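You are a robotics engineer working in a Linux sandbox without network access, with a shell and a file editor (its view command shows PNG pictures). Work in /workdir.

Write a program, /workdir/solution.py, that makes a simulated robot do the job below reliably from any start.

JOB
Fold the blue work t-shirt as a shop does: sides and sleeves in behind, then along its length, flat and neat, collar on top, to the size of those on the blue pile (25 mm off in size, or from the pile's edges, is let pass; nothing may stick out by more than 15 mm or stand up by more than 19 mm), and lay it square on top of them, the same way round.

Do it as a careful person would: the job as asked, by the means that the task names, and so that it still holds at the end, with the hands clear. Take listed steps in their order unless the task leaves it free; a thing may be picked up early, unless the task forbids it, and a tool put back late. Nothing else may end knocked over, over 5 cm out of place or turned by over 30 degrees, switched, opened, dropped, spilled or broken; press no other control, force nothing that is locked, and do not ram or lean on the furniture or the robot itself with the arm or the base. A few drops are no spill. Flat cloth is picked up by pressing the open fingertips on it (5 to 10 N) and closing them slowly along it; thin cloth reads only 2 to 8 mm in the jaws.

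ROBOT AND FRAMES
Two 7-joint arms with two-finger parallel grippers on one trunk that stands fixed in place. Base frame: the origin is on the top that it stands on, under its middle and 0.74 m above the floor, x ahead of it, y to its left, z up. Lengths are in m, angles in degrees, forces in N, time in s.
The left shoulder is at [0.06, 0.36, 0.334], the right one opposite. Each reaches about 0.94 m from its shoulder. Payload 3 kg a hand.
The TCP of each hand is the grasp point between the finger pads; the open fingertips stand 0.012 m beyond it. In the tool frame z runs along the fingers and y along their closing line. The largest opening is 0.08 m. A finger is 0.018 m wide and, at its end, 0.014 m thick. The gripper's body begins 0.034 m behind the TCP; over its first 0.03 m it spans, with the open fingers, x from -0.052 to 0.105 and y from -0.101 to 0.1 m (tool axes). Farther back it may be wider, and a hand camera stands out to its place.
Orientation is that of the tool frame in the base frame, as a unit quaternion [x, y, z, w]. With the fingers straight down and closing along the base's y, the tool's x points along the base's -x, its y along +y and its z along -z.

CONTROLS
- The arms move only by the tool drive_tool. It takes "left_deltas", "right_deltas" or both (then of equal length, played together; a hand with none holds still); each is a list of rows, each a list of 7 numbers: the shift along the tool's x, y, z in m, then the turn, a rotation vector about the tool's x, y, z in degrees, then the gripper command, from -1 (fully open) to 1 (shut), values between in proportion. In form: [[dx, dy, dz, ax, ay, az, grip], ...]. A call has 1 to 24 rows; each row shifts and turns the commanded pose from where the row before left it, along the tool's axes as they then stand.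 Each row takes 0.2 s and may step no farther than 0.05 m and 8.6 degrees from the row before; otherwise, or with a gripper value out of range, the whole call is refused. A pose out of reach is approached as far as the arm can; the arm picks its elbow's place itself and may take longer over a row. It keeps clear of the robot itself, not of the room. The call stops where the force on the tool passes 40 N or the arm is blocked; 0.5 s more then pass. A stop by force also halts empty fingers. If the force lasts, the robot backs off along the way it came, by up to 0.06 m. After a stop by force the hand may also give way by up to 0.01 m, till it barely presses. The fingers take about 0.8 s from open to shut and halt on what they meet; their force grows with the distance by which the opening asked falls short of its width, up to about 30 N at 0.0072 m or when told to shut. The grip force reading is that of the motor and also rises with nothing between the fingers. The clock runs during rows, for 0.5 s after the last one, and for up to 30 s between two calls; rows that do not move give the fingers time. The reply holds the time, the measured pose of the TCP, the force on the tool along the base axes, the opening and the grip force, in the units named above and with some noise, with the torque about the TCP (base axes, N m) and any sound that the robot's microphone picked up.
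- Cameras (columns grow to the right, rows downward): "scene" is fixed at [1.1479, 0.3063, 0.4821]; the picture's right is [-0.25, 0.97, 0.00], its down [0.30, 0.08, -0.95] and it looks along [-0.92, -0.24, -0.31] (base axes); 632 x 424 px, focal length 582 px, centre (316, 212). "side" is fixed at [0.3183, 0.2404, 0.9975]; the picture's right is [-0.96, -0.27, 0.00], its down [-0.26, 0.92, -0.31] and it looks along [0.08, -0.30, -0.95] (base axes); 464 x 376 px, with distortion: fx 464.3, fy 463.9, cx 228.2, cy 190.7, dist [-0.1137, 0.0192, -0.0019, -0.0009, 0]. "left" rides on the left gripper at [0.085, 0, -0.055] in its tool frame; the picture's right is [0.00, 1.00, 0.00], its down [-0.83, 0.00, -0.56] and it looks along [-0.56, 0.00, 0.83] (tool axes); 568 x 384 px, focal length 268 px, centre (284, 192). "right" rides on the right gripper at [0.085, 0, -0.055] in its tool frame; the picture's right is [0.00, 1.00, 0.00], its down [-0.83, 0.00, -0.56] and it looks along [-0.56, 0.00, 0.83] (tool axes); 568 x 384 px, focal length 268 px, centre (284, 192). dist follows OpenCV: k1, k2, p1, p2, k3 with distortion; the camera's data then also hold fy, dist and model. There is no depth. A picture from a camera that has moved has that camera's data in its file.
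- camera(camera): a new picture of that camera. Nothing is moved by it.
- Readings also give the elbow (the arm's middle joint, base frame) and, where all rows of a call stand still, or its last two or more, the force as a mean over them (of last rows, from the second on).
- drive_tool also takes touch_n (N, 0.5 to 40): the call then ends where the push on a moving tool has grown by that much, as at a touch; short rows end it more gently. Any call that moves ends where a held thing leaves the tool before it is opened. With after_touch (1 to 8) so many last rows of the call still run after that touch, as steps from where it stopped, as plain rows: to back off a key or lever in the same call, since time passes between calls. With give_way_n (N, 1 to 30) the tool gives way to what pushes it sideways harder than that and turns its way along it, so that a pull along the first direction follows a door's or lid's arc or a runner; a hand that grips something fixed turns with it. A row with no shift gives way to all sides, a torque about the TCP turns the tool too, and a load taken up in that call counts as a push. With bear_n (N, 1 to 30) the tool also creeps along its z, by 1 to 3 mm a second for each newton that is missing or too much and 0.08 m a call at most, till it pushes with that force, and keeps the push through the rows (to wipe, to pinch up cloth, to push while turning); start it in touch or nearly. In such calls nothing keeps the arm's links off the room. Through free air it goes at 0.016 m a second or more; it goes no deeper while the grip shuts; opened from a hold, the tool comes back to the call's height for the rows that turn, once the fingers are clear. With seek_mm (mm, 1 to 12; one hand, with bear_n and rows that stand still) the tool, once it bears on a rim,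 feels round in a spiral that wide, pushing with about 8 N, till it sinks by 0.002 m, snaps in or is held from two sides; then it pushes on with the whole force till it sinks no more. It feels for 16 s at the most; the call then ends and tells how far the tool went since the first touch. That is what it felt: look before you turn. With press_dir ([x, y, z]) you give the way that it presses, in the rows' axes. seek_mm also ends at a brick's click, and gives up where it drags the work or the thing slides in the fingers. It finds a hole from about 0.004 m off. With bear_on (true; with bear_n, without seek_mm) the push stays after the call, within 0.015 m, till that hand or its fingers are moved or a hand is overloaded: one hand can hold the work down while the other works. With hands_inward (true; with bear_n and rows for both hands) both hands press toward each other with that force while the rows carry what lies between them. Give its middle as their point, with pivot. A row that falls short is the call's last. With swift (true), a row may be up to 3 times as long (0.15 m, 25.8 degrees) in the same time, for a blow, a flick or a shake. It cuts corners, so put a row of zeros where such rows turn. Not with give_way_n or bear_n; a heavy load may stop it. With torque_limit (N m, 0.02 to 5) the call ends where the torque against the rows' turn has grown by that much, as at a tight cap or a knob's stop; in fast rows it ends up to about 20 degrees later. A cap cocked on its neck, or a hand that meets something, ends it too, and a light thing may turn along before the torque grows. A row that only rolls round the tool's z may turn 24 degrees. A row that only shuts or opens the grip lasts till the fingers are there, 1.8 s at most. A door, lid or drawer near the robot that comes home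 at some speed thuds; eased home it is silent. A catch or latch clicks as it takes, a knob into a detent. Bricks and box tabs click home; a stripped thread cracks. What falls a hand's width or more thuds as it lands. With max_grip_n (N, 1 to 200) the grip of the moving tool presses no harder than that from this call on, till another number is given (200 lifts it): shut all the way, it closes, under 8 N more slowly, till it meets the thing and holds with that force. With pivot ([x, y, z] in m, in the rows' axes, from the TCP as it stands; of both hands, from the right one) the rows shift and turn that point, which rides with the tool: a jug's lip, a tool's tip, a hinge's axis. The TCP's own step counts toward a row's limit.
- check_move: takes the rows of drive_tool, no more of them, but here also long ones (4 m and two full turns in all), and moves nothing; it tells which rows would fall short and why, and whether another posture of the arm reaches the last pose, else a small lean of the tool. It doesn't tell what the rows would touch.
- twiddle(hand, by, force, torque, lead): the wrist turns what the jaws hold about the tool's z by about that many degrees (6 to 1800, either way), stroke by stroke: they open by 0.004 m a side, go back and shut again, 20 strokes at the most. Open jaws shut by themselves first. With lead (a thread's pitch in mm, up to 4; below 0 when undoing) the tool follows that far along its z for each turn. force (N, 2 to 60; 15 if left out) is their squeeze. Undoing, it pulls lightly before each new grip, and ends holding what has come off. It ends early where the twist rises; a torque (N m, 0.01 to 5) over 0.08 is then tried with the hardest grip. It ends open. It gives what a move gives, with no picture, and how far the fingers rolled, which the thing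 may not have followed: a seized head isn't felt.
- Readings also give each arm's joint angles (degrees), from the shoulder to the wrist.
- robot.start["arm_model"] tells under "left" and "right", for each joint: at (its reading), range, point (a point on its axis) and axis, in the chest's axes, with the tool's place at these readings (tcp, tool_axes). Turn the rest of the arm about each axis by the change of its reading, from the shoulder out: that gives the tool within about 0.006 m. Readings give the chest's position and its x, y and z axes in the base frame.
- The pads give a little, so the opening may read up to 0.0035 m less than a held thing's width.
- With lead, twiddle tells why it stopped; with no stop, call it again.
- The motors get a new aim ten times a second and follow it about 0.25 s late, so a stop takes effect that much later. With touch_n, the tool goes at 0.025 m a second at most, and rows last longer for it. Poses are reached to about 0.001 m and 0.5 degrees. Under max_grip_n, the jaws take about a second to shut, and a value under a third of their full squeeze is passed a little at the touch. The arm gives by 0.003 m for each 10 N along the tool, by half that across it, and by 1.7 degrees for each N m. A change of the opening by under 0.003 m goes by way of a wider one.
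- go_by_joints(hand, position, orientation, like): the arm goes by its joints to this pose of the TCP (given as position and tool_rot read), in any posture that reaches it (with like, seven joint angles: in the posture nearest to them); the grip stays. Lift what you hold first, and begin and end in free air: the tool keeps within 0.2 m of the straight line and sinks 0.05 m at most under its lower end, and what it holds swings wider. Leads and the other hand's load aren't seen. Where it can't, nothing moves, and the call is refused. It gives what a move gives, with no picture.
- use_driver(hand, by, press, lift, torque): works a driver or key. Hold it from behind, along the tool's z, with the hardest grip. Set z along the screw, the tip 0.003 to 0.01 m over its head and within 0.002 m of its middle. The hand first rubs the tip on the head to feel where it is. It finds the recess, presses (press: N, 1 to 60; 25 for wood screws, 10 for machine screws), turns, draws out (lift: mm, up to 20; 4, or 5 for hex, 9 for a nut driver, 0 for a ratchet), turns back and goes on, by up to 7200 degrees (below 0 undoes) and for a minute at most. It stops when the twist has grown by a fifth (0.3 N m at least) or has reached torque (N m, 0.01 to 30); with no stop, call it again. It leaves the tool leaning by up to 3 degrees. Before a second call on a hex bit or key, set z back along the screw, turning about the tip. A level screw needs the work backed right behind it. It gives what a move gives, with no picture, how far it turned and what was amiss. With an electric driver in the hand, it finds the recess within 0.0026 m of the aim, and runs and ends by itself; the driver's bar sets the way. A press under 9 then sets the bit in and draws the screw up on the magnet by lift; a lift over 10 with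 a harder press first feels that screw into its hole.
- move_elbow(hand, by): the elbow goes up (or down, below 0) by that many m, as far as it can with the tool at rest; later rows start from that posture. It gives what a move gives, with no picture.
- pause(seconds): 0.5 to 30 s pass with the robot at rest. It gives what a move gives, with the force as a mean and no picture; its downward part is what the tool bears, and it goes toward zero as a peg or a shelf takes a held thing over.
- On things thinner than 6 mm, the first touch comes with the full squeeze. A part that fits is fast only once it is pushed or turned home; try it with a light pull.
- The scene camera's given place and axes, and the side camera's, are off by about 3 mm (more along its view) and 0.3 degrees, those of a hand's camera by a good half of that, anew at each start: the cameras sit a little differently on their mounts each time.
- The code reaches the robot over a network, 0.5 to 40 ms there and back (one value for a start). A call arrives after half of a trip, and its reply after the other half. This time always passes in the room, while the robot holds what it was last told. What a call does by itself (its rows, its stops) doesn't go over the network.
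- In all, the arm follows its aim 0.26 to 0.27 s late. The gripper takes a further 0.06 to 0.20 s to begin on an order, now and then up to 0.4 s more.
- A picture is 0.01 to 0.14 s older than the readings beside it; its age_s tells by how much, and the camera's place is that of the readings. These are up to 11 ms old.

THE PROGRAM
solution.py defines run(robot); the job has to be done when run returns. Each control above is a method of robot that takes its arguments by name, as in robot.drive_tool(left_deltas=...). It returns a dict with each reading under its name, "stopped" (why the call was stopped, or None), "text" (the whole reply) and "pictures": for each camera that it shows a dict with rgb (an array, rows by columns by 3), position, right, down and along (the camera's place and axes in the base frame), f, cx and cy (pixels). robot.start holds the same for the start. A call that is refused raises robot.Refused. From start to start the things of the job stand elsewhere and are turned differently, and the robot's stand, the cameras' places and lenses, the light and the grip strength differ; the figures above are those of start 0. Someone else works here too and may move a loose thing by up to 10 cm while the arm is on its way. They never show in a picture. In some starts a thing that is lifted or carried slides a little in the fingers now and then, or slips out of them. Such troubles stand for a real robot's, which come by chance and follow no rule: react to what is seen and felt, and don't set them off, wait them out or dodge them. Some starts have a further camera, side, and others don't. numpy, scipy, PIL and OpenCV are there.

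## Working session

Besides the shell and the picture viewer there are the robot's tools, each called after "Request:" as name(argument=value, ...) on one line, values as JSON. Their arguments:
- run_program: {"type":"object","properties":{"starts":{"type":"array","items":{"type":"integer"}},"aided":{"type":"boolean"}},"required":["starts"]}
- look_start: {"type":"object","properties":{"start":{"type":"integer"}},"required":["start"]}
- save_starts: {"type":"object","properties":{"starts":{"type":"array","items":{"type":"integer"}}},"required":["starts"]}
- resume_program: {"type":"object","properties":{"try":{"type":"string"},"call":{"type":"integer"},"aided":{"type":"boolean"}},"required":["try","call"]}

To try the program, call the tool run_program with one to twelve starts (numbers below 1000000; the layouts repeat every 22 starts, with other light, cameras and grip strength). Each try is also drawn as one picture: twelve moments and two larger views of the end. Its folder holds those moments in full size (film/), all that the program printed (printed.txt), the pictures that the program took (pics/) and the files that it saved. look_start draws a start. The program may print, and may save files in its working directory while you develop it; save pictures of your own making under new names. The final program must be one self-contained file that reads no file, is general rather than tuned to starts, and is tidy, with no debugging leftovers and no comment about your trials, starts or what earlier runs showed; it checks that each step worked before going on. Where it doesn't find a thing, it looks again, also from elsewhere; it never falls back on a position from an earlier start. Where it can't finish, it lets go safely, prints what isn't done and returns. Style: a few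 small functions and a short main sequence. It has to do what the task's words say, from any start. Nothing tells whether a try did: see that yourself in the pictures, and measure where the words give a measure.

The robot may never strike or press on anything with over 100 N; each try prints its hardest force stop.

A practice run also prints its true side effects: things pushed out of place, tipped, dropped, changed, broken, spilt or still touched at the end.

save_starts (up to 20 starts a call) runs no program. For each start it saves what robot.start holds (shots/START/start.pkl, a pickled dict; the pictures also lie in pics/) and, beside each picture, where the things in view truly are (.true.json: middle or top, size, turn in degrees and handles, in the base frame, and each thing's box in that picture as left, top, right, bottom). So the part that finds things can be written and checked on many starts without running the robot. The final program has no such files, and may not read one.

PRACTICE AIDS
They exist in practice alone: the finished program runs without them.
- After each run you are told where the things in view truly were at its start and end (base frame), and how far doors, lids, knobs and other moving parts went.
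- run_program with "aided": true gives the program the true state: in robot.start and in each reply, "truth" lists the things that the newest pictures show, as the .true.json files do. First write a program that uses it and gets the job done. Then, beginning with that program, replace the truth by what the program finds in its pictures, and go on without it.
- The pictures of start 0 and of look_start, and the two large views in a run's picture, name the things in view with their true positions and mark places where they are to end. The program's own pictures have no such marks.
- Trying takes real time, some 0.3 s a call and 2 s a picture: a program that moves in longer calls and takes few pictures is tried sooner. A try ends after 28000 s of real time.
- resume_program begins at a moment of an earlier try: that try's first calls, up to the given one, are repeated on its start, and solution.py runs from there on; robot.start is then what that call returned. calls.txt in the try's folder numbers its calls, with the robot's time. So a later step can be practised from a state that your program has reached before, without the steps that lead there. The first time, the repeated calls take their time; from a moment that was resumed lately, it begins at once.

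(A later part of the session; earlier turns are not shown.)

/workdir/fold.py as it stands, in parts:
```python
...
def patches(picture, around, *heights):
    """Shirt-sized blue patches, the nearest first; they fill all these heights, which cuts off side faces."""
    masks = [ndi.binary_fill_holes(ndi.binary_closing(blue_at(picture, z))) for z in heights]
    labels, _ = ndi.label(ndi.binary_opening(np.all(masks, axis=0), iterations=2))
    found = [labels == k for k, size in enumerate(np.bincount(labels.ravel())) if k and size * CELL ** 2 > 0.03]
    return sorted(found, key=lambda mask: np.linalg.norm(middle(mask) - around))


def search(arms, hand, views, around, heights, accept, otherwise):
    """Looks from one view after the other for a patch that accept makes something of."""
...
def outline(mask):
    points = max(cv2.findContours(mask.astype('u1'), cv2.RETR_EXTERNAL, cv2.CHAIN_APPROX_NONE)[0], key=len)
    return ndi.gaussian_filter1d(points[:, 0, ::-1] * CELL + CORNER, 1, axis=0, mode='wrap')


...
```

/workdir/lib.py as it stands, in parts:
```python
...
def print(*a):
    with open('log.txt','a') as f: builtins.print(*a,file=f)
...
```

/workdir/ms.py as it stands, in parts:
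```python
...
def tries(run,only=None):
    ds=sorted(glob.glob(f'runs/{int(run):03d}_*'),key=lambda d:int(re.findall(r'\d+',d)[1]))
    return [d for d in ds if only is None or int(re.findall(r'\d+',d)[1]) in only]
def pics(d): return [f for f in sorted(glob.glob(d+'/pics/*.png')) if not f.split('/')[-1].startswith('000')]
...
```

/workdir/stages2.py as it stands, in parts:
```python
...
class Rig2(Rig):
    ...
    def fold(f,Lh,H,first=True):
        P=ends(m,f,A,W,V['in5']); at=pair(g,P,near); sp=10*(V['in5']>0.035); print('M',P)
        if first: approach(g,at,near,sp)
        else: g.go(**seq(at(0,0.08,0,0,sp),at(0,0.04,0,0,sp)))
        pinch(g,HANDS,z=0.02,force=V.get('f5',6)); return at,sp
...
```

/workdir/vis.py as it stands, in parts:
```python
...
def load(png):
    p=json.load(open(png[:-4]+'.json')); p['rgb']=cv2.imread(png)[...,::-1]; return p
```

View /workdir/runs/034_start846716/film.png

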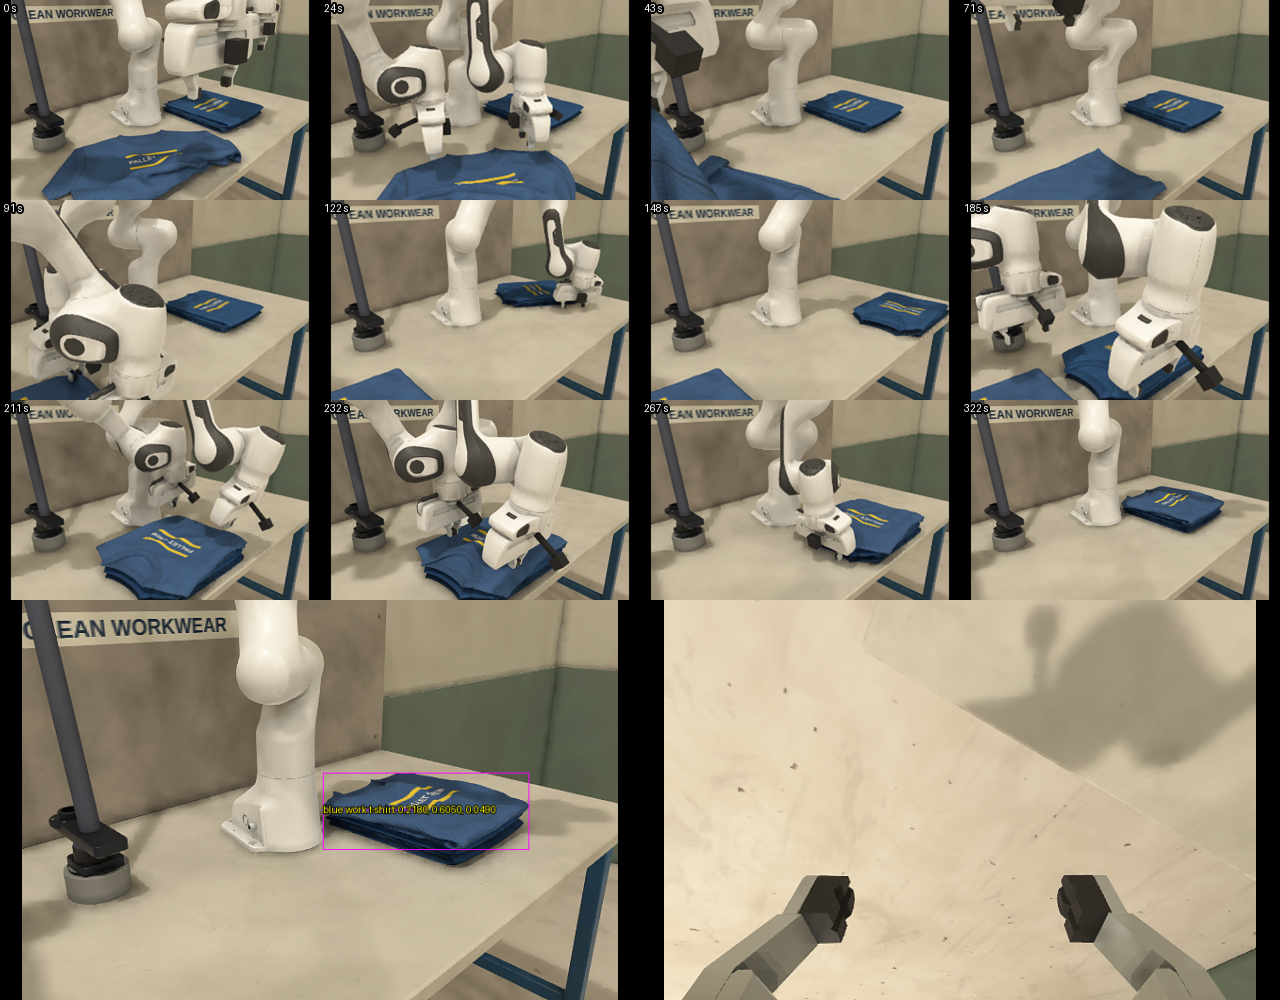

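```bash
cd /workdir; grep -E "GOAL|box|TROUBLE" runs/034_start332820/log.txt | sed -n 4,30p | cut -c1-200; sed -n 58,70p runs/034_start332820/log.txt | cut -c1-200; python - <<'E'
import sys,numpy as np,vis,ms,fold,cv2
ims=[]
for run in ('029','030','031','033','034'):
  for d in ms.tries(run):
    P=ms.pics(d); F=vis.load(P[-1]); ps=fold.patches(F,[0.27,0.63],0.05)
    if not ps: continue
    o=fold.outline(ps[0]); r=np.linalg.norm(o-fold.BASE['left'],axis=1)
    g=fold.box(fold.patches(vis.load(P[0]),[0.27,0.63],0.01,0.029)[0]); r0=np.linalg.norm(fold.outline(g.mask)-fold.BASE['left'],axis=1)
    s=int(d.split('start')[1])
    if r.min()<0.135:
        print(run,s,s%22,'end gap',round(r.min()*1e3),o[r.argmin()].round(3),'start gap',round(r0.min()*1e3),g.centre.round(3),round(g.heading))
        if run=='034':
            for p in (vis.load(P[0]),F): im=vis.top(p,0.04,(-0.1,0.3),(0.25,0.65),0.001); im=(255*(im/255.)**0.65).astype('u1'); cv2.putText(im,str(s),(30,30),0,.6,(0,0,255),2); ims.append(im)
while len(ims)%4: ims.append(0*ims[0])
cv2.imwrite('pics/s.png',np.vstack([np.hstack(ims[i:i+4]) for i in range(0,len(ims),4)]))
E
```

```text
    box [0.318 0.699] -8.786 0.355 0.278
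    GOAL 90 [0.227 0.913] 55
    box [0.221 0.914] 55.786 0.36 0.285
    GOAL -90 [0.375 0.821] 90
    box [0.374 0.862] 93.391 0.363 0.28
    GOAL 180 [0.37  0.212] 87
    TROUBLE push:407 a pose is out of reach
    TROUBLE fold_and_stack:648 a pose is out of reach
    box [ 0.373 -0.193] 89.791 0.35 0.28
    box [0.376 0.864] 92.975 0.361 0.279
    GOAL 90 [0.227 0.913] 55
    box [0.223 0.914] 55.217 0.359 0.282
    GOAL -90 [0.331 0.697] -5.6
    box [0.319 0.697] -4.385 0.355 0.278
[50 1859s 105.5] push:405  l[0.398,0.49,0.017] F w79.6 q[-23,20,-5,151,-89,10,-38]
[51 1868s 110.3] push:407  l[0.452,0.642,0.018] F w79.6 q[-39,28,0,136,-53,16,-66]
[52 1878s 115.1] push:407  l[0.455,0.808,0.017] F w79.6 q[-50,39,2,114,-34,28,-72]
[53 1886s 119.8] push:407  l[0.445,0.893,0.017] F w79.6 q[-53,47,1,98,-24,39,-68]
[54 1888s 121.4] push:408  l[0.447,0.893,0.151] F w79.6 q[-54,32,3,101,-20,50,-73]
[55 1890s 123.5] push:409 J l[0.357,0.719,0.48] F w79.6 q[-42,-1,2,98,-22,109,-42]
  pic 10 left push:409 ('top', 0.045)
    box [0.221 0.914] 55.786 0.36 0.285
    GOAL -90 [0.375 0.821] 90
[57 1894s 126.4] push:402 J l[0.034,0.985,0.15] F w79.6 q[-93,30,-2,102,14,58,42]
[58 1896s 128.1] push:405  l[0.034,0.986,0.016] F w79.6 q[-92,45,-2,99,17,46,38]
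[59 1904s 133.1] push:407  l[0.136,0.852,0.019] F w79.6 q[-85,29,3,132,32,24,52]
[60 1911s 137.9] push:407  l[0.185,0.776,0.018] F w79.6 q[-84,24,13,145,49,11,60]
029 5 5 end gap 129 [0.114 0.477] start gap 139 [0.268 0.625] 8
029 15 15 end gap 111 [0.086 0.468] start gap 117 [0.227 0.599] -7
029 17 17 end gap 126 [0.148 0.45 ] start gap 141 [0.28  0.617] 16
029 18 18 end gap 106 [0.124 0.444] start gap 130 [0.263 0.618] 12
030 193754 0 end gap 129 [0.136 0.465] start gap 148 [0.306 0.6  ] 7
030 367799 3 end gap 131 [0.094 0.486] start gap 135 [0.238 0.639] 11
030 547371 11 end gap 120 [0.08  0.478] start gap 121 [0.205 0.623] 2
030 648105 7 end gap 122 [0.14  0.452] start gap 139 [0.263 0.626] 15
030 939498 10 end gap 111 [0.092 0.467] start gap 135 [0.259 0.618] -1
031 2 2 end gap 89 [0.072 0.448] start gap 107 [0.208 0.606] 1
031 3 3 end gap 114 [0.106 0.465] start gap 133 [0.237 0.641] 11
031 5 5 end gap 116 [0.118 0.461] start gap 138 [0.267 0.625] 8
031 6 6 end gap 135 [0.148 0.462] start gap 154 [0.308 0.608] 6
031 7 7 end gap 126 [0.148 0.45 ] start gap 133 [0.261 0.621] 15
031 10 10 end gap 133 [0.094 0.489] start gap 139 [0.26  0.623] -1
031 11 11 end gap 121 [0.07 0.48] start gap 122 [0.209 0.624] 2
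033 436600 10 end gap 132 [0.09  0.488] start gap 134 [0.258 0.619] -1
033 598761 9 end gap 125 [0.088 0.482] start gap 142 [0.238 0.641] 4
033 644167 7 end gap 124 [0.136 0.459] start gap 133 [0.258 0.626] 15
033 695645 5 end gap 127 [0.114 0.475] start gap 144 [0.267 0.63 ] 8
033 749403 17 end gap 128 [0.156 0.444] start gap 144 [0.284 0.615] 16
033 763858 18 end gap 112 [0.112 0.459] start gap 124 [0.259 0.614] 12
033 972415 15 end gap 118 [0.082 0.476] start gap 121 [0.231 0.601] -7
034 42089 3 end gap 122 [0.108 0.473] start gap 131 [0.236 0.639] 11
034 563145 11 end gap 119 [0.074 0.478] start gap 120 [0.202 0.623] 2
034 846716 2 end gap 89 [0.08  0.447] start gap 109 [0.206 0.609] 1
```

View /workdir/pics/s.png

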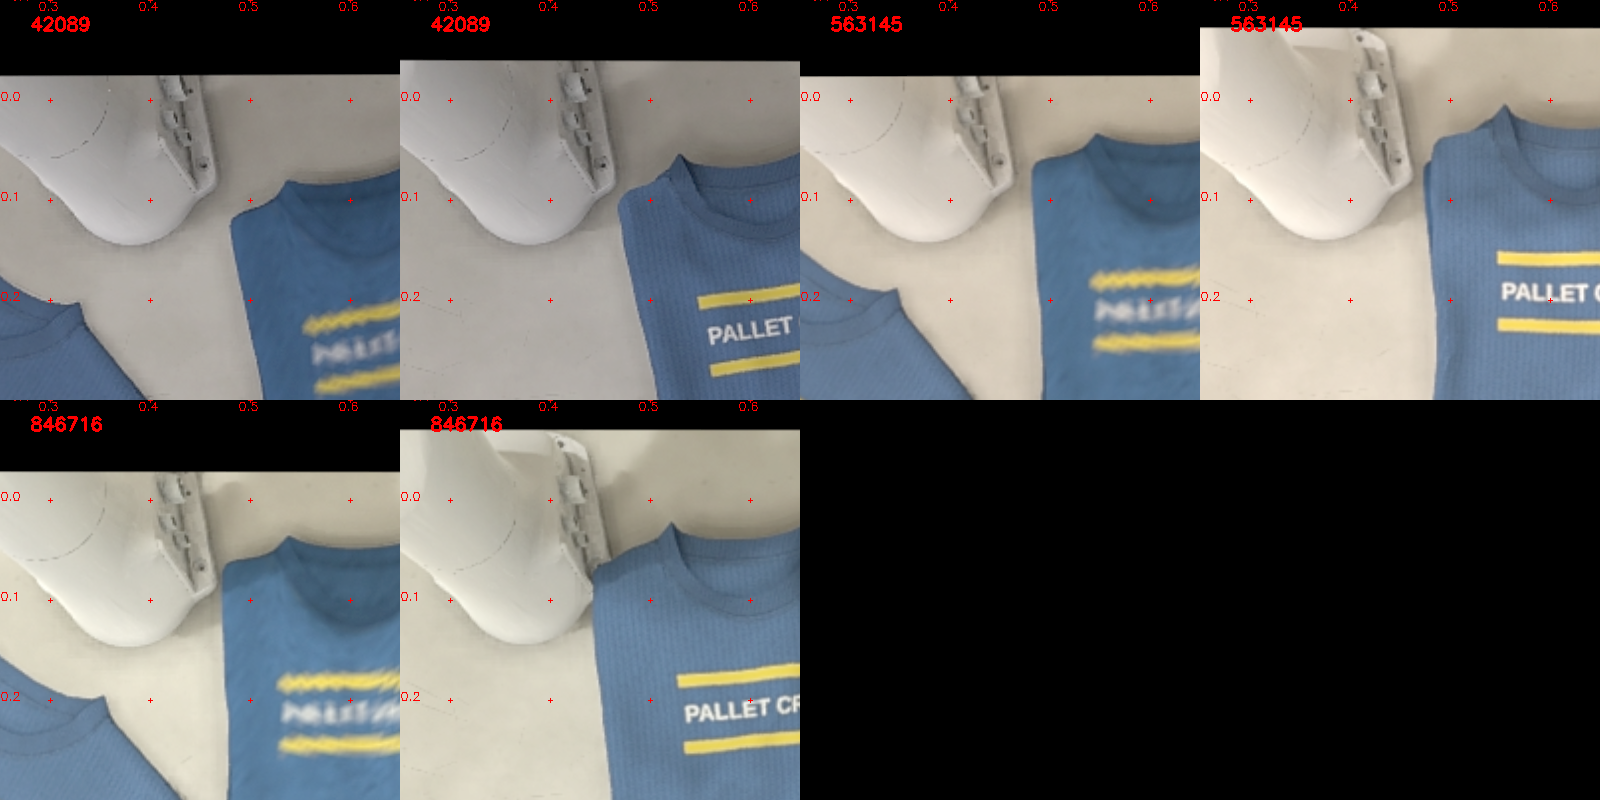

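```bash
cd /workdir; python - <<'E'
import re,ms,numpy as np,vis,fold
rows=[]
for run in ('029','030','031','032','034'):
  for d in ms.tries(run):
    s=int(d.split('start')[1]); L=open(d+'/log.txt').read()
    m=re.search(r'box \[([^\]]*)\] (\S+) \S+ \S+\n\s+GOAL 90 \[([^\]]*)\] 55.*?box \[([^\]]*)\] (\S+) \S+ \S+\n\s+GOAL -90 \[([^\]]*)\] 90.*?box \[([^\]]*)\] (\S+) \S+ \S+\n\s+GOAL 180.*?\n.*?\n\[[^\]]*\] push:\d+  l\[([^\]]*)\].*?q\[([^\]]*)\]',L,re.S)
    if not m: continue
    g=m.groups(); t=np.array(g[8].split(','),float); r=np.linalg.norm(t[:2]-fold.BASE['left'])
    rows.append((r,run,s%22,g[0],g[1],'| half goal',g[2],'got',g[3],g[4],'| goal',g[5],'got',g[6],g[7],'| q4',g[9].split(',')[3]))
for r in sorted(rows,reverse=True)[:22]: print(round(r[0],3),*r[1:])
E
grep -E "AFTER|scene" runs/034_*/log.txt | sed 's/.*start\([0-9]*\)\/log.txt:/\1/' | awk '{if($2=="AFTER"){t=$3} else {gsub(/\)/,"",$NF); if($1!=p) printf "\n%s:",$1; p=$1; printf " %s=%s",t,$NF}}'; echo; for d in runs/034_*; do echo -n "$(grep -o "('top', [0-9.]*)" $d/log.txt | tail -1) "; done
```

```text
0.798 034 4 0.318 0.699 -8.786 | half goal 0.227 0.913 got 0.221 0.914 55.786 | goal 0.375 0.821 got 0.374 0.862 93.391 | q4 26
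0.796 030 4 0.317 0.696 -9.2 | half goal 0.226 0.911 got 0.221 0.91  55.386 | goal 0.375 0.817 got 0.371 0.858 92.781 | q4 36
0.791 031 4 0.318 0.7   -8.767 | half goal 0.227 0.913 got 0.218 0.908 55.646 | goal 0.375 0.814 got 0.371 0.853 92.993 | q4 44
0.75 030 8 0.289 0.682 -3.348 | half goal 0.195 0.875 got 0.185 0.875 55.941 | goal 0.375 0.761 got 0.367 0.813 93.785 | q4 69
0.746 030 21 0.287 0.659 -7.712 | half goal 0.195 0.869 got 0.187 0.872 55.323 | goal 0.375 0.759 got 0.371 0.806 92.903 | q4 71
0.746 029 21 0.287 0.657 -7.857 | half goal 0.195 0.867 got 0.187 0.867 55.289 | goal 0.375 0.754 got 0.367 0.803 93.257 | q4 71
0.745 034 21 0.288 0.658 -7.462 | half goal 0.196 0.867 got 0.186 0.868 55.841 | goal 0.375 0.754 got 0.372 0.804 93.936 | q4 71
0.745 031 8 0.291 0.68  -3.443 | half goal 0.198 0.873 got 0.189 0.87  55.324 | goal 0.375 0.758 got 0.371 0.805 93.31 | q4 71
0.738 034 13 0.335 0.618 -9.079 | half goal 0.244 0.833 got 0.234 0.836 55.584 | goal 0.375 0.752 got 0.372 0.794 92.984 | q4 74
0.735 029 13 0.332 0.619 -9.278 | half goal 0.241 0.835 got 0.231 0.837 55.25 | goal 0.375 0.751 got 0.369 0.792 92.875 | q4 75
0.733 032 13 0.335 0.618 -8.661 | half goal 0.244 0.831 got 0.236 0.833 55.628 | goal 0.375 0.75  got 0.371 0.789 93.524 | q4 66
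0.731 032 16 0.322 0.62  -9.861 | half goal 0.232 0.838 got 0.225 0.837 55.955 | goal 0.375 0.747 got 0.377 0.785 93.44 | q4 66
0.729 029 16 0.319 0.62  -9.798 | half goal 0.228 0.837 got 0.22  0.835 55.381 | goal 0.375 0.742 got 0.369 0.784 93.248 | q4 77
0.728 029 14 0.305 0.691 7.687 | half goal 0.213 0.841 got 0.204 0.84  55.602 | goal 0.375 0.738 got 0.369 0.785 93.3 | q4 78
0.728 032 19 0.305 0.602 -11.637 | half goal 0.215 0.827 got 0.213 0.828 55.465 | goal 0.375 0.78  got 0.371 0.785 92.708 | q4 63
0.726 029 19 0.305 0.601 -11.737 | half goal 0.216 0.826 got 0.212 0.826 55.674 | goal 0.375 0.777 got 0.372 0.781 93.157 | q4 79
0.726 034 14 0.308 0.688 7.744 | half goal 0.217 0.839 got 0.208 0.836 56.156 | goal 0.375 0.736 got 0.375 0.781 93.411 | q4 79
0.724 034 19 0.303 0.602 -11.735 | half goal 0.214 0.827 got 0.205 0.827 55.581 | goal 0.375 0.776 got 0.374 0.779 93.602 | q4 79
0.722 030 14 0.309 0.687 7.408 | half goal 0.217 0.839 got 0.21  0.833 55.629 | goal 0.375 0.734 got 0.373 0.776 92.843 | q4 80
0.711 029 12 0.34  0.612 -2.014 | half goal 0.247 0.8   got 0.238 0.801 55.622 | goal 0.375 0.76  got 0.371 0.764 93.142 | q4 84
0.711 030 1 0.27  0.693 14.351 | half goal 0.183 0.819 got 0.175 0.819 55.424 | goal 0.375 0.759 got 0.369 0.768 92.9 | q4 84
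0.71 034 12 0.337 0.611 -2.517 | half goal 0.244 0.8   got 0.233 0.803 55.715 | goal 0.375 0.76  got 0.37  0.766 93.291 | q4 84

42089: dropped=0.076 base=0.073
443671: dropped=0.079 base=0.071
45326: dropped=0.08 base=0.075 -0.025,-0.17=0.075 0.03,-0.17=0.074 0.03,-0.23=0.074 -0.025,-0.23=0.074
494053: dropped=0.08 base=0.075
517023: dropped=0.078 base=0.073
528012: dropped=0.079 base=0.072 -0.025,-0.17=0.071 0.03,-0.17=0.069 0.03,-0.23=0.069 -0.025,-0.23=0.069
563145: dropped=0.079 base=0.072 0,-0.08=0.072 0,-0.14=0.071 0,-0.19=0.071 0,-0.24=0.071
613638: dropped=0.078 base=0.073 -0.025,-0.17=0.073 0.03,-0.17=0.074 0.03,-0.23=0.071 -0.025,-0.23=0.072
764808: dropped=0.075 base=0.071 -0.025,-0.17=0.07 0.03,-0.17=0.07 0.03,-0.23=0.07 -0.025,-0.23=0.07
846716: dropped=0.077 base=0.07 -0.025,-0.17=0.07 0.03,-0.17=0.07 0.03,-0.23=0.07 -0.025,-0.23=0.07
95295: dropped=0.078 base=0.075
('top', 0.045) ('top', 0.073) ('top', 0.071) ('top', 0.074) ('top', 0.075) ('top', 0.072) ('top', 0.069) ('top', 0.071) ('top', 0.072) ('top', 0.071) ('top', 0.07) ('top', 0.075) 
```

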